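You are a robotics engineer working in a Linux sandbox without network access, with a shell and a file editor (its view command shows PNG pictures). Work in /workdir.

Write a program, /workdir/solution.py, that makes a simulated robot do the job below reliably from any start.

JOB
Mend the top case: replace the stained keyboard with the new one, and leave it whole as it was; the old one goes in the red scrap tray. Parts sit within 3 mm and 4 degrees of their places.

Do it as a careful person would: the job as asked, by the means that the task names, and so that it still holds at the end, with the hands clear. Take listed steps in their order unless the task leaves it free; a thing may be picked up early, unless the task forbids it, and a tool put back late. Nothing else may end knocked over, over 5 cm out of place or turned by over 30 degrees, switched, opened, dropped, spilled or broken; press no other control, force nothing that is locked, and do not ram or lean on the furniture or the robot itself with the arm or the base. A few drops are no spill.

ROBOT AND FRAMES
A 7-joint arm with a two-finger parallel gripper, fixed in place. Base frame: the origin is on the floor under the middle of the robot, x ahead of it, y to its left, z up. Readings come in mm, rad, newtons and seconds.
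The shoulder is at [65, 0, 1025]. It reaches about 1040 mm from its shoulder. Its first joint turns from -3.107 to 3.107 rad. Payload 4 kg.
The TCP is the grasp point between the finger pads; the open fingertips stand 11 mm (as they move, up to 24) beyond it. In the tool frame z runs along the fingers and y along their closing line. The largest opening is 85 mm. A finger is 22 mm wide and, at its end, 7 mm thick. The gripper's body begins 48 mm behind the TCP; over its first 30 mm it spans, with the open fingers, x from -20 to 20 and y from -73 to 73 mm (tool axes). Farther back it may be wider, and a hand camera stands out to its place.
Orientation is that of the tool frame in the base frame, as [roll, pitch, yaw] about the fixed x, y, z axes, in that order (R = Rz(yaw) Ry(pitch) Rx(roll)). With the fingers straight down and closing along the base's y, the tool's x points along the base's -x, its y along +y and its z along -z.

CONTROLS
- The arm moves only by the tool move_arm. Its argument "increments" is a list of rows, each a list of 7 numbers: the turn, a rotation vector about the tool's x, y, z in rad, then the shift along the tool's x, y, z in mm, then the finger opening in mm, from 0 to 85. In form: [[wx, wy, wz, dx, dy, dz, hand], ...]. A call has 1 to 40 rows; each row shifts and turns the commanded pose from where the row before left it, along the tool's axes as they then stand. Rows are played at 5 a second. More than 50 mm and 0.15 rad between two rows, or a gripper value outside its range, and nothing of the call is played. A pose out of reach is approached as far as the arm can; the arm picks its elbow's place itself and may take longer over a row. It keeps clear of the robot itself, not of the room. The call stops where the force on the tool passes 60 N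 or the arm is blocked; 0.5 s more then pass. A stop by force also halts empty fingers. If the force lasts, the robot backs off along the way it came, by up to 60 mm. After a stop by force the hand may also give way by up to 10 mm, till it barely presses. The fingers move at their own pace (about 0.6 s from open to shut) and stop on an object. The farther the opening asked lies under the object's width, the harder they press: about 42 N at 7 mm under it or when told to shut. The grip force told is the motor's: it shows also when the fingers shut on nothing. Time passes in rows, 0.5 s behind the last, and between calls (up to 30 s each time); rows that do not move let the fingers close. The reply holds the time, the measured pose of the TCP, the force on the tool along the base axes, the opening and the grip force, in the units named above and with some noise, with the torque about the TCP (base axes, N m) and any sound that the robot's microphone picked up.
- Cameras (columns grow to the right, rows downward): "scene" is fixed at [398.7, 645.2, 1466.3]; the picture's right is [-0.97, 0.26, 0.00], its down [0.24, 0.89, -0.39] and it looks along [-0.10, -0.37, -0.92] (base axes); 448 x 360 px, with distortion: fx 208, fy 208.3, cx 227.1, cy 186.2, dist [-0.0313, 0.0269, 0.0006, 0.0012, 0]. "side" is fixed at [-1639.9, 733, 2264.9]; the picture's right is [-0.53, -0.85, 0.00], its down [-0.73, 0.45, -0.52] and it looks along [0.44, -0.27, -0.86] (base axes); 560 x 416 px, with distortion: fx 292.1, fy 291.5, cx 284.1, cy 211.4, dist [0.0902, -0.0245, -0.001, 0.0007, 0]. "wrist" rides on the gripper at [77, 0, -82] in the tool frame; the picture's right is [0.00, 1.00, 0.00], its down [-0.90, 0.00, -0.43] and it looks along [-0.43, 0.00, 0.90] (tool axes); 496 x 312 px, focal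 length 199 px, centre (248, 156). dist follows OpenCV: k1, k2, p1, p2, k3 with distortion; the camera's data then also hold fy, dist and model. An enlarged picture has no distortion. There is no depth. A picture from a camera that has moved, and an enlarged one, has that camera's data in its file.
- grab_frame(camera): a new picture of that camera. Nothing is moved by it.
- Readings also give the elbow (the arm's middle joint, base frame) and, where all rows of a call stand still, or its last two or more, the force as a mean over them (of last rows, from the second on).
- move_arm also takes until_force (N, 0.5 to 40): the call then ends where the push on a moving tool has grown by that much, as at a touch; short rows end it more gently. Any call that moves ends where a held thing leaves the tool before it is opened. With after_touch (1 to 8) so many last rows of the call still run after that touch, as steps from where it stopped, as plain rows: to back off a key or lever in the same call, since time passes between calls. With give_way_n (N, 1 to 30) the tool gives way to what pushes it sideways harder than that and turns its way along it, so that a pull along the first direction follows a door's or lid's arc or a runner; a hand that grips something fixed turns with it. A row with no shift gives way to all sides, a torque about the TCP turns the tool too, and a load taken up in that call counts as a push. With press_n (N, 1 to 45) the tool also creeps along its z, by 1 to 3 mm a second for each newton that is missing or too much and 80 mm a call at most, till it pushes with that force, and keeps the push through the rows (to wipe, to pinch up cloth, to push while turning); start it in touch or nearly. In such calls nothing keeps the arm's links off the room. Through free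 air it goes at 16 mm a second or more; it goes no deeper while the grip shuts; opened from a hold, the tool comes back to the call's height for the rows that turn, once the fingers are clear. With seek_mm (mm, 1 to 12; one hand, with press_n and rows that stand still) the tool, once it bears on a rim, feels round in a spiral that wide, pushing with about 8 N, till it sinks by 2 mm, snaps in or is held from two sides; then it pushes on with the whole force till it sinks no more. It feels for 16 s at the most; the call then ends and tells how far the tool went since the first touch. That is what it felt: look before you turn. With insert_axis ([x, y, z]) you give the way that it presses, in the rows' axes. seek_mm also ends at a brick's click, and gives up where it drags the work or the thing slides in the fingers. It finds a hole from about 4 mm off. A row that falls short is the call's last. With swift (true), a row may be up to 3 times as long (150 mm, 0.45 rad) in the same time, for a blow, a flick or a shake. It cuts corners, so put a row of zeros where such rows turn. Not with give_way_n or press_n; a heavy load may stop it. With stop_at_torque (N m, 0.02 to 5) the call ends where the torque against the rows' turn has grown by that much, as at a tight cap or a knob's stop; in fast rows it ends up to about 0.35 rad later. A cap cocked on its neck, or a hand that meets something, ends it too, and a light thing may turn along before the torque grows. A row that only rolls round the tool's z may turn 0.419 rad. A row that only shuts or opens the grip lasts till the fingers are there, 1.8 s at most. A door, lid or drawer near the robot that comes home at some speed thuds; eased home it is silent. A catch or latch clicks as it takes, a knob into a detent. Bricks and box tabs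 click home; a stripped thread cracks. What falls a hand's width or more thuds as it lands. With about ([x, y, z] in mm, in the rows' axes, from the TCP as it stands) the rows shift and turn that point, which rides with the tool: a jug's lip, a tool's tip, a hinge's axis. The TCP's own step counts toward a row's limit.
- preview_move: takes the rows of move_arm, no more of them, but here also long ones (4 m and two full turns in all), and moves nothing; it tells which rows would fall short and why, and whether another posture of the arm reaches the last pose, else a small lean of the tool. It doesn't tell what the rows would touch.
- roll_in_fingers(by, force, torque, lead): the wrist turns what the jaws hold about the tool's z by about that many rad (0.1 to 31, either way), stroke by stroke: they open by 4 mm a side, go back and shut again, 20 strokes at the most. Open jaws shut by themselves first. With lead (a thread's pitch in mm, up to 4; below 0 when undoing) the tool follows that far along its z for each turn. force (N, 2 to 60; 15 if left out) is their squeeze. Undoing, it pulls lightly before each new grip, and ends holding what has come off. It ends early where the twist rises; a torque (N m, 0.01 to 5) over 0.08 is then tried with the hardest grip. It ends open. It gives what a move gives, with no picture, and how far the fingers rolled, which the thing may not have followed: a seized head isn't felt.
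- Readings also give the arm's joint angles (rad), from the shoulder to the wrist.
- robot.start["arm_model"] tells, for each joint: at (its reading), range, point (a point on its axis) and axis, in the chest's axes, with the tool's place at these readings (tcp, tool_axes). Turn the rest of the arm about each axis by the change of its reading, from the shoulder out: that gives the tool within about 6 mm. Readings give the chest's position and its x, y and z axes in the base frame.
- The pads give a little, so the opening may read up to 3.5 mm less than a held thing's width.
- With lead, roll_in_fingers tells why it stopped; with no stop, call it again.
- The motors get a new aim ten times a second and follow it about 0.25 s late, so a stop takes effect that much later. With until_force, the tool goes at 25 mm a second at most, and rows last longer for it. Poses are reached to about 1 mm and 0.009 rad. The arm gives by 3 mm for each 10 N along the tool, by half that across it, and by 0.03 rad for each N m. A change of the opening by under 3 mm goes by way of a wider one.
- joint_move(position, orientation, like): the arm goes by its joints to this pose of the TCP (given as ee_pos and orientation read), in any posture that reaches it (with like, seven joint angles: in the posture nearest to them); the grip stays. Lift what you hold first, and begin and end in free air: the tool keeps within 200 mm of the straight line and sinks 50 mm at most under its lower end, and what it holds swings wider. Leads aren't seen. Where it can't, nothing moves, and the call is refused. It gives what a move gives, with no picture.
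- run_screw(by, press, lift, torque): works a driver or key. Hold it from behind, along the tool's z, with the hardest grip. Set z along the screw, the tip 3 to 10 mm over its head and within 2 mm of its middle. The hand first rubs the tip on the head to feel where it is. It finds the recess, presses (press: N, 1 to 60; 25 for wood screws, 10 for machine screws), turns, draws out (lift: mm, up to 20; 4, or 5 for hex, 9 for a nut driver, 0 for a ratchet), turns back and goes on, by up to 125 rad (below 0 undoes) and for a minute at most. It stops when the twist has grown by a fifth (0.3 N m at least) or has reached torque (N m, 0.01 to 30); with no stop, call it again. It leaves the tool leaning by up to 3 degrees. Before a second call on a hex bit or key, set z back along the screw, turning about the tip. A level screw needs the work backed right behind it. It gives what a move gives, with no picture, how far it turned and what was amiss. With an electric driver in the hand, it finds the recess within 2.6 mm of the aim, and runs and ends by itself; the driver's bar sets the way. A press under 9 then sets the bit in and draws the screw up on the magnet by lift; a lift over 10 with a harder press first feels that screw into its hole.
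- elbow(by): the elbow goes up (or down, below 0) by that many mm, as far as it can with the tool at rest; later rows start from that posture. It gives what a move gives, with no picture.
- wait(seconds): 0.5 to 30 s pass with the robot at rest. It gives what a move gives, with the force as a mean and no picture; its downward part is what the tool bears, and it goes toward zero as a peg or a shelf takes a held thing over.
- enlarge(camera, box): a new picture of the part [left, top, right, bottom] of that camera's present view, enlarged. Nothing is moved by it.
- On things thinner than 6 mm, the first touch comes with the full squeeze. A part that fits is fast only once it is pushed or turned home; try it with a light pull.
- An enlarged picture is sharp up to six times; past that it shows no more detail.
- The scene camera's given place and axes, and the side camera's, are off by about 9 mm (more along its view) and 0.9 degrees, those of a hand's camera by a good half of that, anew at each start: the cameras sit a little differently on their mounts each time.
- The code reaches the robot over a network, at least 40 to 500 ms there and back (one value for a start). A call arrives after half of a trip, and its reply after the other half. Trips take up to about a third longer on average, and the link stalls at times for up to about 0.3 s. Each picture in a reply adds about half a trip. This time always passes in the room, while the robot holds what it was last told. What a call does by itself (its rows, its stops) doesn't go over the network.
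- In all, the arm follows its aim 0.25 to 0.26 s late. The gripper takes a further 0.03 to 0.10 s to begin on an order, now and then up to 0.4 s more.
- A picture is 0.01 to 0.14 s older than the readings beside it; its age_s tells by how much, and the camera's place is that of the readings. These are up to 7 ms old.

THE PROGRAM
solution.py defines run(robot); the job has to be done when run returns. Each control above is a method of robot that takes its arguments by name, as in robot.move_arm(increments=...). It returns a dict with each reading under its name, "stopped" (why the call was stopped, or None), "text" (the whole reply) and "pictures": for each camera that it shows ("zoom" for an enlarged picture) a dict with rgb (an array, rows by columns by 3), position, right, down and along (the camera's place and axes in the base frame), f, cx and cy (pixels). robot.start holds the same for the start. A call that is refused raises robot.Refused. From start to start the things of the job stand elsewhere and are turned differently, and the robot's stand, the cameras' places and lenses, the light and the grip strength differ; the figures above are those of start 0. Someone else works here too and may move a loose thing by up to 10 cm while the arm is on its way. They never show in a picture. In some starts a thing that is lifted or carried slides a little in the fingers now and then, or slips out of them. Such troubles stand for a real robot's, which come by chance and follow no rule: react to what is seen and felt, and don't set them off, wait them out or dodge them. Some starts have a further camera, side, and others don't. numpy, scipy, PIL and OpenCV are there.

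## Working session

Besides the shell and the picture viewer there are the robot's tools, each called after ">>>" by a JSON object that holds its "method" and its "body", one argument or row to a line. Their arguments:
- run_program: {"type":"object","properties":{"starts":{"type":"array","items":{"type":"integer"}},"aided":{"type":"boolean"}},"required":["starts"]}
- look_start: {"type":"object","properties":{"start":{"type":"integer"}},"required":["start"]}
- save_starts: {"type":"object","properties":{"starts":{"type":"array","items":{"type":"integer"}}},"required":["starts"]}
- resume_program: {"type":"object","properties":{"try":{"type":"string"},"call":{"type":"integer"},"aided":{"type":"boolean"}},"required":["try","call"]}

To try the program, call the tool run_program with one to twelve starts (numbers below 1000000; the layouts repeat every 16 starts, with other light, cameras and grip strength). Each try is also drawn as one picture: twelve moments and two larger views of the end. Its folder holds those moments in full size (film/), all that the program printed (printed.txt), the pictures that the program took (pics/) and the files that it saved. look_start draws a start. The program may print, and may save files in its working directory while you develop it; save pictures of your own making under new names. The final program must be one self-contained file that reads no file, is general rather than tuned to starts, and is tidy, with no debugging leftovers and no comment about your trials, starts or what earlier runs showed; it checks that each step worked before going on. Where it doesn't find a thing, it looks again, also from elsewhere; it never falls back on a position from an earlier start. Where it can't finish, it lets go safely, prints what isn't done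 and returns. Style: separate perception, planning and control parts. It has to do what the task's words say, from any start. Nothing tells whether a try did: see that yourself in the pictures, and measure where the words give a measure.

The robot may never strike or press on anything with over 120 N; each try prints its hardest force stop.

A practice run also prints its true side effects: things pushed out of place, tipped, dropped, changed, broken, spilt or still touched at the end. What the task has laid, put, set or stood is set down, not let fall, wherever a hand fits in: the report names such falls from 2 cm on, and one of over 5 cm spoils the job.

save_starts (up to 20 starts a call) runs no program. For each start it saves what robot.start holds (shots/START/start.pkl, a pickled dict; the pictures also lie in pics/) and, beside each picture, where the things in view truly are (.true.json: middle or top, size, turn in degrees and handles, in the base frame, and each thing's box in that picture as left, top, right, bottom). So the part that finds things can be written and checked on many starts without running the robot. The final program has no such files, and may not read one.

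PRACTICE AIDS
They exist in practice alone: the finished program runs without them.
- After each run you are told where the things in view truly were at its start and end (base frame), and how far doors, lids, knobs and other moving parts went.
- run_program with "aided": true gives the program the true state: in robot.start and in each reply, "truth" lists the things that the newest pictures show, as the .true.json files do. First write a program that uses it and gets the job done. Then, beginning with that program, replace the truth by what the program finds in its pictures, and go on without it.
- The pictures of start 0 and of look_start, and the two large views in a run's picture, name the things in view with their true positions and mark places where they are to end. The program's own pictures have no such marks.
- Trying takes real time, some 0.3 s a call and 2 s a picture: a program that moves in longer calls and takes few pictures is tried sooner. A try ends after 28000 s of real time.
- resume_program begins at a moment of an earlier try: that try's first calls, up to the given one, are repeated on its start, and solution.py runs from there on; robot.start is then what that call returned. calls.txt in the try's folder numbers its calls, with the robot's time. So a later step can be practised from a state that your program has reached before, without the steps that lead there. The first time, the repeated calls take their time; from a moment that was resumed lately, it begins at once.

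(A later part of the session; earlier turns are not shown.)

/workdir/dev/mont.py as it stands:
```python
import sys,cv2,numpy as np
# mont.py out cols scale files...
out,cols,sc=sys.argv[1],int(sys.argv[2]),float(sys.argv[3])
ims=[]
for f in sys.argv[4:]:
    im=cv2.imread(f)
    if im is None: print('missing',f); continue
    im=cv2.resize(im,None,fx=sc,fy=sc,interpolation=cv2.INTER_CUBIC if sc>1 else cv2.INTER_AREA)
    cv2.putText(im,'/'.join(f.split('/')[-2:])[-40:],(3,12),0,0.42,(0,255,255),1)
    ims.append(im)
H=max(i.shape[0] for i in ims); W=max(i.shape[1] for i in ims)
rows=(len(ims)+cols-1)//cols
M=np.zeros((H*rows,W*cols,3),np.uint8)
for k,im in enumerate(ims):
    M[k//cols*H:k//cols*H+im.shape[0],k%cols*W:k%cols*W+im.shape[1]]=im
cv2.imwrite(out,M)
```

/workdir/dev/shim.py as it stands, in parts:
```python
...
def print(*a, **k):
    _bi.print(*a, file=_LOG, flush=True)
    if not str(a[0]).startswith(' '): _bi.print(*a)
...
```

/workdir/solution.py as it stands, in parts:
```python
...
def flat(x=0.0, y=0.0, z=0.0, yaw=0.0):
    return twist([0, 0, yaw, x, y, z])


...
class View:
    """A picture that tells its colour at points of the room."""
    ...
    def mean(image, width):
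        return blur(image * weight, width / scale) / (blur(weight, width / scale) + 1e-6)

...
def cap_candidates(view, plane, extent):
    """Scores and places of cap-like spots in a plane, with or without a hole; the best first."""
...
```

>>> {"method": "run_program", "body": {
  "starts": [4000,4001,4002,4003,4004,4005,4006,4007],
  "aided": false
}}

```text
start 4000: the program ran to its end; ended at 745 s after 423 calls; force stops 0; side effects: none; picture: runs/030_start4000/film.png
truly, at the start (base frame, mm): new keyboard middle [211.0, 672.0, 751.0], turned 46.0 degrees; backing plate middle [413.0, 470.0, 764.0], turned -45.0 degrees; steel bracket middle [305.0, 579.0, 765.0], turned -45.0 degrees; retaining cap middle [498.0, 323.0, 766.0], turned -45.0 degrees; retaining cap middle [561.0, 386.0, 766.0], turned -45.0 degrees; stained keyboard middle [413.0, 470.0, 764.0], turned -45.0 degrees; red scrap tray top [652.0, 277.0, 744.0], turned -42.0 degrees; laptop drive middle [403.0, -304.0, 903.0], turned -38.0 degrees; wireless card middle [608.0, -283.0, 901.0], turned -38.0 degrees; red scrap tray middle [652.0, 277.0, 752.0], turned -42.0 degrees
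truly, at the end (base frame, mm): new keyboard middle [414.0, 470.0, 764.0], turned -45.0 degrees; backing plate middle [413.0, 470.0, 764.0], turned -45.0 degrees; steel bracket middle [306.0, 579.0, 765.0], turned -45.0 degrees; retaining cap middle [266.0, 555.0, 767.0], turned -46.0 degrees; retaining cap middle [329.0, 617.0, 767.0], turned -45.0 degrees; retaining cap middle [498.0, 323.0, 766.0], turned -45.0 degrees; retaining cap middle [561.0, 386.0, 766.0], turned -45.0 degrees; stained keyboard middle [653.0, 278.0, 755.0], turned -133.0 degrees; red scrap tray top [652.0, 277.0, 744.0], turned -42.0 degrees; leaflet middle [596.0, 688.0, 873.0], turned -48.0 degrees; red scrap tray middle [652.0, 277.0, 752.0], turned -42.0 degrees
truly, parts that move: brown mailer right inner wall turns from 90 (shut) to 0 (open) degrees: 0 at the start, 0 to 0 on the way, 0 at the end
The keyboard is replaced.

start 4001: the program ran to its end; ended at 830 s after 412 calls; force stops 0; side effects: none; picture: runs/030_start4001/film.png
truly, at the start (base frame, mm): new keyboard middle [637.0, 397.0, 751.0], turned 173.0 degrees; backing plate middle [525.0, 90.0, 764.0], turned -90.0 degrees; steel bracket middle [525.0, 243.0, 765.0], turned -90.0 degrees; retaining cap middle [481.0, 254.0, 767.0], turned -90.0 degrees; retaining cap middle [569.0, 254.0, 767.0], turned -90.0 degrees; retaining cap middle [481.0, -74.0, 766.0], turned -90.0 degrees; retaining cap middle [569.0, -74.0, 766.0], turned -90.0 degrees; stained keyboard middle [525.0, 90.0, 764.0], turned -90.0 degrees; red scrap tray top [465.0, -233.0, 744.0], turned -92.0 degrees; address label middle [555.0, 610.0, 815.0], turned -90.0 degrees; label feeder middle [581.0, 610.0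, 777.0], turned -90.0 degrees; leaflet middle [768.0, 44.0, 873.0], turned -88.0 degrees
truly, at the end (base frame, mm): new keyboard middle [525.0, 90.0, 764.0], turned -90.0 degrees; backing plate middle [525.0, 90.0, 764.0], turned -90.0 degrees; steel bracket middle [526.0, 244.0, 765.0], turned -90.0 degrees; retaining cap middle [481.0, 254.0, 767.0], turned -90.0 degrees; retaining cap middle [569.0, 254.0, 767.0], turned -90.0 degrees; retaining cap middle [481.0, -74.0, 766.0], turned -90.0 degrees; retaining cap middle [569.0, -74.0, 766.0], turned -90.0 degrees; stained keyboard middle [466.0, -233.0, 755.0], turned 178.0 degrees; red scrap tray top [465.0, -233.0, 744.0], turned -92.0 degrees; leaflet middle [768.0, 44.0, 873.0], turned -88.0 degrees; red scrap tray middle [465.0, -233.0, 752.0], turned -92.0 degrees
truly, parts that move: brown mailer right inner wall turns from 90 (shut) to 0 (open) degrees: 0 at the start, 0 to 0 on the way, 0 at the end; brown mailer right lid wing turns from 90 (shut) to 0 (open) degrees: 0 at the start, 0 to 0 on the way, 0 at the end; brown mailer right back ear turns from 90 (shut) to 0 (open) degrees: 0 at the start, 0 to 0 on the way, 0 at the end; brown mailer right wall top turns from 90 (shut) to 0 (open) degrees: 0 at the start, 0 to 0 on the way, 0 at the end; brown mailer right outer wall turns from 90 (shut) to 0 (open) degrees: 0 at the start, 0 to 0 on the way, 0 at the end; brown mailer right front ear turns from 90 (shut) to 0 (open) degrees: -0 at the start, -0 to -0 on the way, -0 at the end
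The keyboard is replaced.

start 4002: the program ran to its end; ended at 581 s after 378 calls; force stops 0; side effects: none; picture: runs/030_start4002/film.png
truly, at the start (base frame, mm): new keyboard middle [193.0, 685.0, 751.0], turned -113.0 degrees; backing plate middle [449.0, 506.0, 764.0], turned -45.0 degrees; steel bracket middle [341.0, 614.0, 765.0], turned -45.0 degrees; retaining cap middle [302.0, 590.0, 767.0], turned -45.0 degrees; retaining cap middle [364.0, 653.0, 767.0], turned -45.0 degrees; retaining cap middle [534.0, 359.0, 766.0], turned -45.0 degrees; retaining cap middle [596.0, 421.0, 766.0], turned -45.0 degrees; stained keyboard middle [449.0, 506.0, 764.0], turned -45.0 degrees; red scrap tray top [624.0, 251.0, 744.0], turned -55.0 degrees; red scrap tray middle [624.0, 251.0, 752.0], turned -55.0 degrees
truly, at the end (base frame, mm): new keyboard middle [449.0, 506.0, 764.0], turned -45.0 degrees; backing plate middle [449.0, 506.0, 764.0], turned -45.0 degrees; steel bracket middle [341.0, 614.0, 765.0], turned -45.0 degrees; retaining cap middle [302.0, 590.0, 767.0], turned -45.0 degrees; retaining cap middle [364.0, 653.0, 767.0], turned -45.0 degrees; retaining cap middle [534.0, 359.0, 766.0], turned -45.0 degrees; retaining cap middle [596.0, 421.0, 766.0], turned -68.0 degrees; stained keyboard middle [624.0, 252.0, 755.0], turned -145.0 degrees; red scrap tray top [624.0, 251.0, 744.0], turned -55.0 degrees; leaflet middle [663.0, 699.0, 873.0], turned -49.0 degrees; red scrap tray middle [624.0, 251.0, 752.0], turned -55.0 degrees
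truly, parts that move: brown mailer right inner wall turns from 90 (shut) to 0 (open) degrees: 0 at the start, 0 to 0 on the way, 0 at the end; brown mailer right outer wall turns from 90 (shut) to 0 (open) degrees: 0 at the start, 0 to 0 on the way, 0 at the end; brown mailer right back ear turns from 90 (shut) to 0 (open) degrees: 0 at the start, 0 to 0 on the way, 0 at the end; brown mailer right front ear turns from 90 (shut) to 0 (open) degrees: -0 at the start, -0 to -0 on the way, -0 at the end
The keyboard is replaced.

start 4003: the program ran to its end; ended at 597 s after 420 calls; force stops 0; side effects: none; picture: runs/030_start4003/film.png
truly, at the start (base frame, mm): new keyboard middle [581.0, 305.0, 751.0], turned -9.0 degrees; backing plate middle [525.0, -10.0, 764.0], turned -90.0 degrees; steel bracket middle [525.0, 143.0, 765.0], turned -90.0 degrees; retaining cap middle [481.0, 154.0, 767.0], turned -90.0 degrees; retaining cap middle [569.0, 154.0, 767.0], turned -90.0 degrees; retaining cap middle [481.0, -174.0, 766.0], turned -90.0 degrees; retaining cap middle [569.0, -174.0, 766.0], turned -90.0 degrees; stained keyboard middle [525.0, -10.0, 764.0], turned -90.0 degrees; red scrap tray top [457.0, -316.0, 744.0], turned -94.0 degrees; red scrap tray middle [457.0, -316.0, 752.0], turned -94.0 degrees
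truly, at the end (base frame, mm): new keyboard middle [526.0, -11.0, 764.0], turned -90.0 degrees; backing plate middle [525.0, -9.0, 764.0], turned -90.0 degrees; steel bracket middle [525.0, 144.0, 765.0], turned -90.0 degrees; retaining cap middle [481.0, 154.0, 767.0], turned -90.0 degrees; retaining cap middle [569.0, 154.0, 767.0], turned -90.0 degrees; retaining cap middle [481.0, -174.0, 766.0], turned -90.0 degrees; retaining cap middle [569.0, -174.0, 766.0], turned -90.0 degrees; stained keyboard middle [457.0, -316.0, 755.0], turned 176.0 degrees; red scrap tray top [457.0, -316.0, 744.0], turned -94.0 degrees; leaflet middle [793.0, -56.0, 873.0], turned -101.0 degrees; red scrap tray middle [457.0, -316.0, 752.0], turned -94.0 degrees
truly, parts that move: brown mailer right inner wall turns from 90 (shut) to 0 (open) degrees: 0 at the start, 0 to 0 on the way, 0 at the end; brown mailer right wall top turns from 90 (shut) to 0 (open) degrees: 0 at the start, 0 to 0 on the way, 0 at the end; brown mailer right outer wall turns from 90 (shut) to 0 (open) degrees: 0 at the start, 0 to 0 on the way, 0 at the end; brown mailer right back ear turns from 90 (shut) to 0 (open) degrees: 0 at the start, 0 to 0 on the way, 0 at the end
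The keyboard is replaced.

start 4004: the program ran to its end; ended at 702 s after 399 calls; force stops 0; side effects: none; picture: runs/030_start4004/film.png
truly, at the start (base frame, mm): new keyboard middle [171.0, 660.0, 751.0], turned -118.0 degrees; backing plate middle [413.0, 470.0, 764.0], turned -45.0 degrees; steel bracket middle [305.0, 579.0, 765.0], turned -45.0 degrees; retaining cap middle [266.0, 555.0, 767.0], turned -45.0 degrees; retaining cap middle [329.0, 617.0, 767.0], turned -45.0 degrees; stained keyboard middle [413.0, 470.0, 764.0], turned -45.0 degrees; red scrap tray top [607.0, 207.0, 744.0], turned -50.0 degrees
truly, at the end (base frame, mm): new keyboard middle [413.0, 472.0, 764.0], turned -45.0 degrees; backing plate middle [414.0, 471.0, 764.0], turned -45.0 degrees; steel bracket middle [305.0, 578.0, 765.0], turned -45.0 degrees; retaining cap middle [266.0, 555.0, 767.0], turned -45.0 degrees; retaining cap middle [329.0, 617.0, 767.0], turned -38.0 degrees; retaining cap middle [498.0, 323.0, 766.0], turned -41.0 degrees; retaining cap middle [561.0, 386.0, 766.0], turned -45.0 degrees; stained keyboard middle [608.0, 209.0, 755.0], turned -140.0 degrees; red scrap tray top [607.0, 207.0, 744.0], turned -50.0 degrees; leaflet middle [627.0, 636.0, 873.0], turned -41.0 degrees; red scrap tray middle [607.0, 207.0, 752.0], turned -50.0 degrees
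truly, parts that move: brown mailer right inner wall turns from 90 (shut) to 0 (open) degrees: 0 at the start, 0 to 0 on the way, 0 at the end; brown mailer right wall top turns from 90 (shut) to 0 (open) degrees: 0 at the start, 0 to 0 on the way, 0 at the end; brown mailer right outer wall turns from 90 (shut) to 0 (open) degrees: 0 at the start, 0 to 0 on the way, 0 at the end; brown mailer right back ear turns from 90 (shut) to 0 (open) degrees: 0 at the start, 0 to 0 on the way, 0 at the end; brown mailer right lid wing turns from 90 (shut) to 0 (open) degrees: 0 at the start, 0 to 0 on the way, 0 at the end
The keyboard is replaced.

start 4005: the program ran to its end; ended at 951 s after 563 calls; force stops 0; side effects: none; picture: runs/030_start4005/film.png
truly, at the start (base frame, mm): new keyboard middle [534.0, 359.0, 751.0], turned 180.0 degrees; backing plate middle [525.0, 40.0, 764.0], turned -90.0 degrees; steel bracket middle [525.0, 193.0, 765.0], turned -90.0 degrees; retaining cap middle [481.0, 204.0, 767.0], turned -90.0 degrees; retaining cap middle [569.0, 204.0, 767.0], turned -90.0 degrees; retaining cap middle [481.0, -124.0, 766.0], turned -90.0 degrees; retaining cap middle [569.0, -124.0, 766.0], turned -90.0 degrees; stained keyboard middle [525.0, 40.0, 764.0], turned -90.0 degrees; red scrap tray top [465.0, -303.0, 744.0], turned -85.0 degrees; leaflet middle [793.0, -58.0, 873.0], turned -80.0 degrees
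truly, at the end (base frame, mm): new keyboard middle [526.0, 41.0, 764.0], turned -90.0 degrees; backing plate middle [525.0, 39.0, 764.0], turned -90.0 degrees; steel bracket middle [524.0, 192.0, 765.0], turned -90.0 degrees; retaining cap middle [481.0, 204.0, 767.0], turned -90.0 degrees; retaining cap middle [569.0, 204.0, 767.0], turned -69.0 degrees; retaining cap middle [481.0, -124.0, 766.0], turned -89.0 degrees; retaining cap middle [569.0, -124.0, 766.0], turned -90.0 degrees; stained keyboard middle [466.0, -302.0, 755.0], turned -175.0 degrees; red scrap tray top [465.0, -303.0, 744.0], turned -85.0 degrees; leaflet middle [793.0, -58.0, 873.0], turned -80.0 degrees; red scrap tray middle [465.0, -303.0, 752.0], turned -85.0 degrees
truly, parts that move: brown mailer right inner wall turns from 90 (shut) to 0 (open) degrees: 0 at the start, 0 to 0 on the way, 0 at the end; brown mailer right back ear turns from 90 (shut) to 0 (open) degrees: 0 at the start, 0 to 0 on the way, 0 at the end; brown mailer right outer wall turns from 90 (shut) to 0 (open) degrees: 0 at the start, 0 to 0 on the way, 0 at the end; brown mailer right lid wing turns from 90 (shut) to 0 (open) degrees: 0 at the start, 0 to 0 on the way, 0 at the end; brown mailer right front ear turns from 90 (shut) to 0 (open) degrees: -0 at the start, -0 to -0 on the way, -0 at the end
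The keyboard is replaced.

start 4006: the program ran to its end; ended at 705 s after 419 calls; force stops 0; side effects: none; picture: runs/030_start4006/film.png
truly, at the start (base frame, mm): new keyboard middle [196.0, 669.0, 751.0], turned 59.0 degrees; backing plate middle [484.0, 470.0, 764.0], turned -45.0 degrees; steel bracket middle [376.0, 578.0, 765.0], turned -45.0 degrees; retaining cap middle [337.0, 555.0, 767.0], turned -45.0 degrees; retaining cap middle [400.0, 617.0, 767.0], turned -45.0 degrees; retaining cap middle [569.0, 323.0, 766.0], turned -45.0 degrees; retaining cap middle [631.0, 385.0, 766.0], turned -45.0 degrees; stained keyboard middle [484.0, 470.0, 764.0], turned -45.0 degrees; red scrap tray top [690.0, 200.0, 744.0], turned -44.0 degrees
truly, at the end (base frame, mm): new keyboard middle [484.0, 471.0, 764.0], turned -45.0 degrees; backing plate middle [484.0, 470.0, 764.0], turned -45.0 degrees; steel bracket middle [376.0, 578.0, 765.0], turned -45.0 degrees; retaining cap middle [337.0, 555.0, 767.0], turned -45.0 degrees; retaining cap middle [400.0, 617.0, 767.0], turned -45.0 degrees; retaining cap middle [569.0, 323.0, 766.0], turned -45.0 degrees; retaining cap middle [631.0, 385.0, 766.0], turned -46.0 degrees; stained keyboard middle [690.0, 200.0, 755.0], turned -134.0 degrees; red scrap tray top [690.0, 200.0, 744.0], turned -44.0 degrees; leaflet middle [746.0, 585.0, 873.0], turned -50.0 degrees; red scrap tray middle [690.0, 200.0, 752.0], turned -44.0 degrees
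truly, parts that move: brown mailer right inner wall turns from 90 (shut) to 0 (open) degrees: 0 at the start, 0 to 0 on the way, 0 at the end; brown mailer right wall top turns from 90 (shut) to 0 (open) degrees: 0 at the start, 0 to 0 on the way, 0 at the end; brown mailer right outer wall turns from 90 (shut) to 0 (open) degrees: 0 at the start, 0 to 0 on the way, 0 at the end; brown mailer right back ear turns from 90 (shut) to 0 (open) degrees: 0 at the start, 0 to 0 on the way, 0 at the end
The keyboard is replaced.

start 4007: the program ran to its end; ended at 610 s after 425 calls; force stops 0; side effects: none; picture: runs/030_start4007/film.png
truly, at the start (base frame, mm): new keyboard middle [300.0, 683.0, 751.0], turned 42.0 degrees; backing plate middle [484.0, 400.0, 764.0], turned -45.0 degrees; steel bracket middle [376.0, 508.0, 765.0], turned -45.0 degrees; retaining cap middle [337.0, 484.0, 767.0], turned -45.0 degrees; retaining cap middle [400.0, 547.0, 767.0], turned -45.0 degrees; retaining cap middle [569.0, 252.0, 766.0], turned -45.0 degrees; retaining cap middle [631.0, 315.0, 766.0], turned -45.0 degrees; stained keyboard middle [484.0, 400.0, 764.0], turned -45.0 degrees; red scrap tray top [698.0, 115.0, 744.0], turned -54.0 degrees; red scrap tray middle [698.0, 115.0, 752.0], turned -54.0 degrees
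truly, at the end (base frame, mm): new keyboard middle [484.0, 399.0, 764.0], turned -45.0 degrees; backing plate middle [484.0, 400.0, 764.0], turned -45.0 degrees; steel bracket middle [376.0, 508.0, 765.0], turned -45.0 degrees; retaining cap middle [337.0, 484.0, 767.0], turned -45.0 degrees; retaining cap middle [400.0, 547.0, 767.0], turned -45.0 degrees; retaining cap middle [569.0, 252.0, 766.0], turned -45.0 degrees; retaining cap middle [631.0, 315.0, 766.0], turned -45.0 degrees; stained keyboard middle [698.0, 116.0, 755.0], turned -144.0 degrees; red scrap tray top [698.0, 115.0, 744.0], turned -54.0 degrees; leaflet middle [712.0, 582.0, 873.0], turned -50.0 degrees; red scrap tray middle [698.0, 115.0, 752.0], turned -54.0 degrees
truly, parts that move: brown mailer right inner wall turns from 90 (shut) to 0 (open) degrees: 0 at the start, 0 to 0 on the way, 0 at the end; brown mailer right wall top turns from 90 (shut) to 0 (open) degrees: 0 at the start, 0 to 0 on the way, 0 at the end; brown mailer right lid wing turns from 90 (shut) to 0 (open) degrees: 0 at the start, 0 to 0 on the way, 0 at the end; brown mailer right outer wall turns from 90 (shut) to 0 (open) degrees: 0 at the start, 0 to 0 on the way, 0 at the end; brown mailer right back ear turns from 90 (shut) to 0 (open) degrees: 0 at the start, 0 to 0 on the way, 0 at the end; brown mailer right front ear turns from 90 (shut) to 0 (open) degrees: -0 at the start, -0 to -0 on the way, -0 at the end
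The keyboard is replaced.
```

```bash
cd /workdir && wc -l solution.py && cat src/[a-g]_*.py | cmp - solution.py && echo "clean build" ; ls runs | tail -12; ls runs/030_start4005; cat runs/030_start4005/printed.txt; wc -l runs/030_start400*/calls.txt; sed -n 1,12p runs/030_start4005/calls.txt | cut -c1-220
```

```text
1580 solution.py
clean build
029_start2005
029_start2009
029_start2010
029_start3005
030_start4000
030_start4001
030_start4002
030_start4003
030_start4004
030_start4005
030_start4006
030_start4007
calls.txt
film
film.png
pics
printed.txt
solution.py
The keyboard is replaced.
  423 runs/030_start4000/calls.txt
  412 runs/030_start4001/calls.txt
  378 runs/030_start4002/calls.txt
  420 runs/030_start4003/calls.txt
  399 runs/030_start4004/calls.txt
  563 runs/030_start4005/calls.txt
  419 runs/030_start4006/calls.txt
  425 runs/030_start4007/calls.txt
 3439 total
1 8.7 s move_arm
2 9.7 s move_arm
3 9.7 s grab_frame
4 11.4 s move_arm
5 11.4 s grab_frame
6 11.5 s enlarge
7 11.6 s enlarge
8 11.7 s enlarge
9 16.3 s move_arm
10 16.3 s grab_frame
11 16.4 s enlarge
12 16.5 s enlarge
```

View /workdir/runs/030_start4005/film.png

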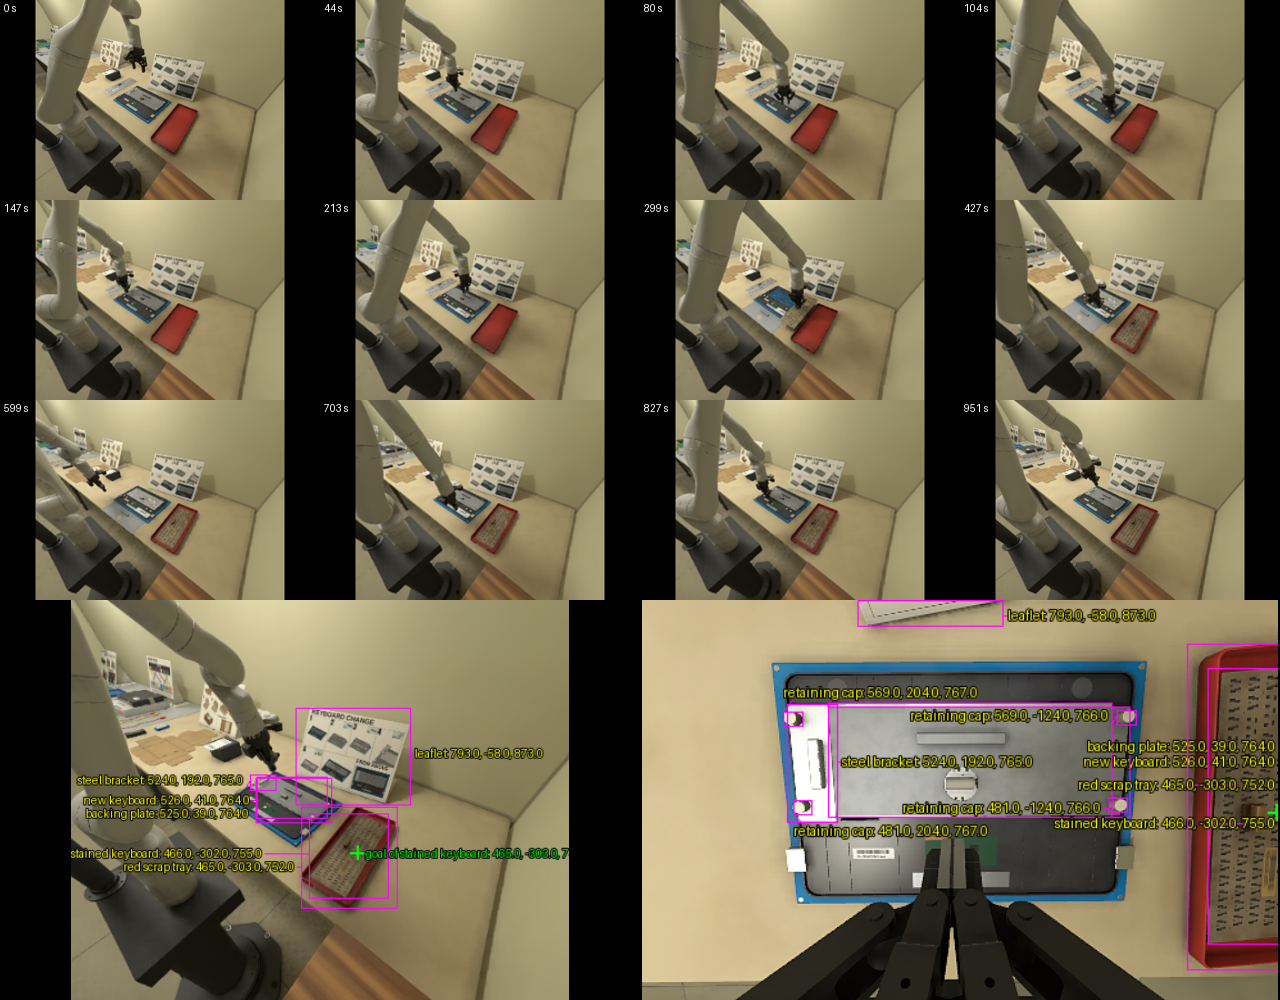

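```bash
cd /workdir && cat dev/vs.py; awk '$2>370 && $2<720' runs/030_start4005/calls.txt | awk '{printf "%s:%s:%s  ", $1,$2,substr($4,1,4)} END{print ""}' | fold -w 200; ls runs/030_start4005/pics | grep png | tr '\n' ' ' | fold -w 200
```

```text
# vs.py run cols scale n...   montage of recorded views; run like 15s3
import sys,pickle,glob,cv2,numpy as np,subprocess
run=sys.argv[1]; fs=[]
for a in sys.argv[4:]:
    r=a.split(':')[0] if ':' in a else run; a=a.split(':')[-1]
    k,_,s=r.partition('s')
    for n in (range(int(a.split('-')[0]),int(a.split('-')[1])+1) if '-' in a else [int(a)]):
        g=glob.glob(f'/workdir/runs/{int(k):03d}_start{s or "*"}/v{n:03d}.pkl')
        if not g: continue
        d=pickle.load(open(g[0],'rb')); f=f'/tmp/{r}_v{n}.png'; cv2.imwrite(f,cv2.imdecode(d['pic']['rgb'],1)[:,:,::-1]); fs.append(f)
subprocess.run(['python3','/workdir/dev/mont.py','/tmp/m.png',sys.argv[2],sys.argv[3]]+fs)
249:370.4:move  250:370.4:grab  251:373.0:move  252:373.1:grab  253:379.1:move  254:379.2:grab  255:380.8:move  256:380.8:grab  257:382.6:move  258:385.1:move  259:386.2:move  260:387.2:move  261:388.
1:move  262:390.0:move  263:391.4:move  264:392.5:move  265:397.5:move  266:397.5:grab  267:399.3:move  268:399.3:grab  269:401.1:move  270:401.2:grab  271:401.6:enla  272:401.6:enla  273:401.7:enla  
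274:401.8:enla  275:409.9:move  276:409.9:enla  277:414.9:move  278:415.0:enla  279:426.5:move  280:426.6:grab  281:426.9:enla  282:427.2:enla  283:427.3:enla  284:427.4:enla  285:433.9:move  286:433.
9:enla  287:438.9:move  288:439.0:enla  289:451.8:move  290:451.8:grab  291:452.2:enla  292:452.3:enla  293:452.3:enla  294:452.4:enla  295:463.4:move  296:463.5:grab  297:463.9:enla  298:464.0:enla  
299:464.1:enla  300:464.1:enla  301:471.1:move  302:471.1:enla  303:476.1:move  304:476.2:enla  305:487.8:move  306:487.8:enla  307:492.8:move  308:492.9:enla  309:506.0:move  310:506.1:enla  311:511.
1:move  312:511.1:enla  313:519.0:move  314:519.1:grab  315:519.5:enla  316:519.6:enla  317:519.7:enla  318:519.8:enla  319:527.4:move  320:527.4:grab  321:527.8:enla  322:527.9:enla  323:528.0:enla  
324:528.1:enla  325:532.4:move  326:532.5:enla  327:537.5:move  328:537.5:enla  329:552.2:move  330:552.2:enla  331:557.2:move  332:557.3:enla  333:566.5:move  334:566.6:grab  335:567.0:enla  336:567.
1:enla  337:567.2:enla  338:567.3:enla  339:578.0:move  340:578.1:grab  341:578.4:enla  342:578.5:enla  343:578.6:enla  344:578.7:enla  345:589.3:move  346:589.3:grab  347:589.7:enla  348:589.8:enla  
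349:589.9:enla  350:590.0:enla  351:598.8:move  352:598.8:grab  353:599.2:enla  354:599.3:enla  355:599.4:enla  356:599.5:enla  357:607.3:move  358:607.4:grab  359:607.8:enla  360:607.9:enla  361:608.
0:enla  362:608.0:enla  363:619.4:move  364:619.5:grab  365:619.8:enla  366:619.9:enla  367:620.0:enla  368:620.1:enla  369:627.4:move  370:627.5:enla  371:632.5:move  372:632.5:enla  373:639.4:move  
374:639.5:grab  375:644.4:move  376:645.4:move  377:645.4:grab  378:646.7:move  379:648.2:move  380:650.2:move  381:651.6:move  382:652.5:move  383:653.7:move  384:655.4:move  385:657.6:move  386:657.
6:grab  387:658.8:move  388:658.9:grab  389:662.8:move  390:662.9:grab  391:664.0:move  392:665.0:move  393:666.2:move  394:667.1:move  395:668.1:move  396:669.0:move  397:671.3:move  398:688.4:move  
399:690.1:move  400:691.1:move  401:692.0:move  402:693.2:move  403:694.5:move  404:695.7:move  405:700.6:move  406:700.7:grab  407:703.0:move  408:703.9:move  409:704.0:grab  410:717.4:move  411:718.
4:move  412:718.4:grab  413:719.7:move  
000_scene.png 000_side.png 000_wrist.png 004_wrist.png 006_wrist.png 007_zoom.png 008_zoom.png 009_zoom.png 012_wrist.png 013_zoom.png 014_zoom.png 016_wrist.png 017_zoom.png 020_wrist.png 021_zoom.pn
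g 022_zoom.png 023_zoom.png 024_zoom.png 026_wrist.png 027_zoom.png 030_wrist.png 031_zoom.png 032_zoom.png 041_zoom.png 058_zoom.png 061_wrist.png 063_wrist.png 064_zoom.png 065_zoom.png 066_zoom.png
 067_zoom.png 070_zoom.png 073_zoom.png 076_zoom.png 095_zoom.png 097_wrist.png 100_zoom.png 121_zoom.png 123_wrist.png 126_zoom.png 145_zoom.png 147_wrist.png 161_wrist.png 163_wrist.png 166_wrist.pn
g 176_wrist.png 178_wrist.png 192_wrist.png 194_wrist.png 196_wrist.png 206_wrist.png 208_wrist.png 211_wrist.png 213_wrist.png 215_wrist.png 218_wrist.png 231_wrist.png 233_wrist.png 235_wrist.png 23
8_wrist.png 240_wrist.png 251_wrist.png 253_wrist.png 255_wrist.png 257_wrist.png 258_zoom.png 259_zoom.png 260_zoom.png 261_zoom.png 263_zoom.png 266_zoom.png 268_wrist.png 271_wrist.png 283_wrist.pn
g 285_wrist.png 287_wrist.png 289_wrist.png 292_wrist.png 294_wrist.png 304_wrist.png 307_wrist.png 309_wrist.png 310_zoom.png 311_zoom.png 312_zoom.png 313_zoom.png 315_zoom.png 317_zoom.png 320_wris
t.png 321_zoom.png 322_zoom.png 323_zoom.png 324_zoom.png 326_zoom.png 328_zoom.png 331_wrist.png 332_zoom.png 333_zoom.png 334_zoom.png 335_zoom.png 337_wrist.png 338_zoom.png 339_zoom.png 340_zoom.p
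ng 341_zoom.png 343_zoom.png 346_zoom.png 348_zoom.png 350_zoom.png 353_zoom.png 355_zoom.png 357_wrist.png 358_zoom.png 359_zoom.png 360_zoom.png 361_zoom.png 363_wrist.png 364_zoom.png 365_zoom.png 
366_zoom.png 367_zoom.png 369_zoom.png 372_zoom.png 374_zoom.png 376_zoom.png 379_wrist.png 380_zoom.png 381_zoom.png 382_zoom.png 383_zoom.png 385_wrist.png 386_zoom.png 387_zoom.png 388_zoom.png 389
_zoom.png 391_wrist.png 392_zoom.png 393_zoom.png 394_zoom.png 395_zoom.png 398_wrist.png 399_zoom.png 400_zoom.png 401_zoom.png 402_zoom.png 404_wrist.png 405_zoom.png 406_zoom.png 407_zoom.png 408_z
oom.png 410_wrist.png 411_zoom.png 412_zoom.png 413_zoom.png 414_zoom.png 416_zoom.png 419_zoom.png 421_wrist.png 424_wrist.png 433_wrist.png 435_wrist.png 437_wrist.png 454_wrist.png 458_wrist.png 46
1_wrist.png 472_wrist.png 474_wrist.png 476_wrist.png 489_wrist.png 491_wrist.png 493_wrist.png 494_zoom.png 495_zoom.png 496_zoom.png 497_zoom.png 500_zoom.png 502_zoom.png 504_wrist.png 505_zoom.png
 506_zoom.png 507_zoom.png 508_zoom.png 510_zoom.png 512_zoom.png 515_zoom.png 540_zoom.png 566_zoom.png 586_zoom.png 605_zoom.png 607_zoom.png 609_zoom.png 611_zoom.png 613_wrist.png 615_wrist.png 61
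7_wrist.png 
```

```bash
cd /workdir && cat dev/mont.py; cd runs/030_start4005/pics && python3 /workdir/dev/mont.py /tmp/m.png 4 0.8 307_wrist.png 309_wrist.png 310_zoom.png 311_zoom.png 312_zoom.png 313_zoom.png 315_zoom.png 317_zoom.png 410_wrist.png 411_zoom.png 416_zoom.png 419_zoom.png; cat 310_zoom.json
```

```text
import sys,cv2,numpy as np
# mont.py out cols scale files...
out,cols,sc=sys.argv[1],int(sys.argv[2]),float(sys.argv[3])
ims=[]
for f in sys.argv[4:]:
    im=cv2.imread(f)
    if im is None: print('missing',f); continue
    im=cv2.resize(im,None,fx=sc,fy=sc,interpolation=cv2.INTER_CUBIC if sc>1 else cv2.INTER_AREA)
    cv2.putText(im,'/'.join(f.split('/')[-2:])[-40:],(3,12),0,0.42,(0,255,255),1)
    ims.append(im)
H=max(i.shape[0] for i in ims); W=max(i.shape[1] for i in ims)
rows=(len(ims)+cols-1)//cols
M=np.zeros((H*rows,W*cols,3),np.uint8)
for k,im in enumerate(ims):
    M[k//cols*H:k//cols*H+im.shape[0],k%cols*W:k%cols*W+im.shape[1]]=im
cv2.imwrite(out,M)
{"position": [452.4, -65.7, 926.8], "right": [-0.0021, -0.9999, -0.0162], "down": [-0.9701, -0.0019, 0.2429], "along": [-0.2429, 0.0162, -0.9699], "f": 1186.6, "cx": 1045.8, "cy": 347.2, "age_s": 0.049}
```

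View /tmp/m.png

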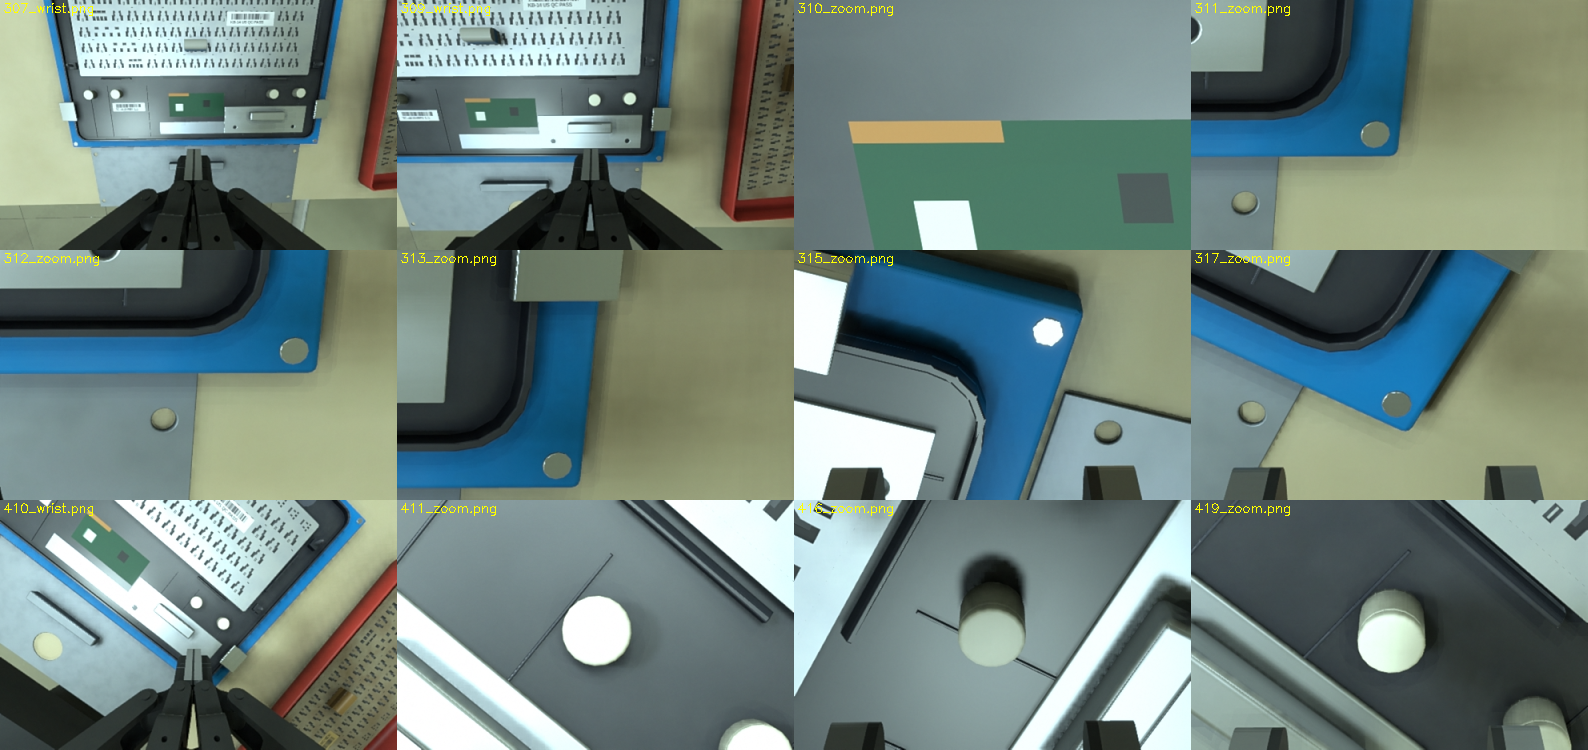

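```bash
cd /workdir && cat dev/lib.py | head -60; cat > /tmp/c.py <<'E'
import sys,json,cv2,numpy as np
sys.path.insert(0,'/workdir')
import solution as S
def load(run,name):
    d=json.load(open(f'/workdir/runs/{run}/pics/{name}.json')); d['rgb']=cv2.imread(f'/workdir/runs/{run}/pics/{name}.png')[:,:,::-1]; return d
for n,pts in (('307_wrist',[(111,118),(144,117),(341,117),(375,116)]),('309_wrist',[(247,124),(290,123)]),('410_wrist',[(245,128),(279,154)]),('097_wrist',[]),('147_wrist',[])):
    d=load('030_start4005',n)
    for x,y in pts: print(n,x,y,d['rgb'][y-2:y+3,x-2:x+3].reshape(-1,3).mean(0).round())
    v=S.View(d); c=np.array([525-82.,40,740+10+3+11.2])
    print(n,[(round(float(s),2),p[:2,3].round().tolist()) for s,p in S.cap_candidates(v,S.flat(*c),(200,400))[:8]])
E
python3 /tmp/c.py; cat dev/capset.py | head -50; ls dev/*.pkl /tmp/*.pkl 2>/dev/null
```

```text
import pickle,glob,time,json,os
for f in sorted(glob.glob('/workdir/src/[a-g]_*.py')): exec(compile(open(f).read(),f,'exec'))
np.set_printoptions(suppress=True,precision=3,linewidth=170)
def show(p): return 'xyz %s yaw %.2f rp %s'%(p[:3,3].round(2),np.degrees(yaw_of(p)),np.degrees(untwist(inv(flat(yaw=yaw_of(p)))@p)[:2]).round(2))
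def draw(view,marks_pose_list,name,scale=2):
    im=cv2.resize(view.rgb[:,:,::-1].astype(np.uint8),None,fx=scale,fy=scale,interpolation=cv2.INTER_CUBIC)
    for m,pose in marks_pose_list:
        if not len(m.points): continue
        r=misfit(m,pose)
        for p,e in zip(view.pixels(apply(pose,m.points)),r):
            cv2.circle(im,(int(p[0]*scale*16),int(p[1]*scale*16)),24,(0,255,0) if abs(e)<0.8 else (0,0,255),-1,cv2.LINE_AA,4)
    cv2.imwrite(name,im)
def rundir(run):
    r,_,s=str(run).partition('s'); return f'/workdir/runs/{int(r):03d}_start{s or "*"}'
def rec(run,n):
    d=pickle.load(open(glob.glob(rundir(run)+f'/v{n:03d}.pkl')[0],'rb')); p=dict(d['pic']); p['rgb']=cv2.imdecode(p['rgb'],1)
    h=HandCamera(d['mount']); h.correction=d['corr']; h.doubt=2
    v=View(p,h,d['w']); v.case=d['case']; v.truth=d['truth']; return v
307_wrist 111 118 [238. 255. 254.]
307_wrist 144 117 [238. 255. 255.]
307_wrist 341 117 [180. 202. 177.]
307_wrist 375 116 [176. 196. 172.]
307_wrist [(0.81, [439.0, -93.0]), (0.8, [437.0, 188.0]), (0.72, [438.0, 153.0]), (0.46, [438.0, 79.0]), (0.38, [438.0, 61.0]), (0.37, [364.0, -107.0]), (0.34, [371.0, -130.0]), (0.33, [444.0, -130.0])]
309_wrist 247 124 [212. 241. 219.]
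309_wrist 290 123 [209. 237. 214.]
309_wrist [(0.43, [437.0, 67.0]), (0.4, [437.0, 50.0]), (0.35, [374.0, -139.0]), (0.34, [366.0, -120.0]), (0.34, [384.0, -141.0]), (0.33, [391.0, -141.0]), (0.31, [434.0, -140.0]), (0.3, [497.0, -140.0])]
410_wrist 245 128 [254. 255. 255.]
410_wrist 279 154 [250. 255. 254.]
410_wrist [(0.84, [438.0, -102.0]), (0.78, [436.0, -66.0]), (0.76, [419.0, 53.0]), (0.43, [436.0, 62.0]), (0.41, [385.0, -145.0]), (0.4, [436.0, 45.0]), (0.37, [395.0, -145.0]), (0.3, [476.0, -144.0])]
097_wrist [(0.81, [439.0, -93.0]), (0.77, [438.0, -58.0]), (0.59, [420.0, 68.0]), (0.47, [497.0, 58.0]), (0.47, [497.0, 36.0]), (0.46, [475.0, 213.0]), (0.45, [438.0, 79.0]), (0.44, [484.0, 36.0])]
147_wrist [(0.82, [439.0, -93.0]), (0.8, [438.0, -57.0]), (0.78, [437.0, 188.0]), (0.77, [420.0, 68.0]), (0.7, [438.0, 153.0]), (0.47, [497.0, 57.0]), (0.46, [497.0, 37.0]), (0.46, [438.0, 79.0])]
# builds a list of enlarged views with a true cap near the middle
exec(open('/workdir/dev/lib.py').read())
items=[]
for d in sorted(glob.glob('/workdir/runs/01[5-9]_start*')+glob.glob('/workdir/runs/0[2-9]*_start*')):
    r=os.path.basename(d); run=f'{int(r[:3])}s{r.split("start")[1]}'
    for f in sorted(glob.glob(d+'/v*.pkl')):
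        n=int(os.path.basename(f)[1:4])
        try: v=rec(run,n)
        except Exception as e: continue
        if v.focal[0]<600 or v.case is None or n<19 or not v.truth: continue
        best=None
        for t in v.truth:
            if t['name']!='retaining cap' or 'centre' not in t: continue
            p=np.array(t['centre'],float); px=v.pixels(p)
            e=norm(px-[248,156])
            if e<130 and (best is None or e<best[0]): best=(e,t)
        items.append((run,n,best and best[1]))
pickle.dump(items,open('/tmp/capset.pkl','wb'))
print(len(items),sum(i[2] is not None for i in items)); print([i for i in items if i[2]][0])
from collections import Counter
print(Counter((i[0],i[2] and round(i[2]['tilt']/90)) for i in items))
/tmp/capset.pkl
/tmp/glances.pkl
```

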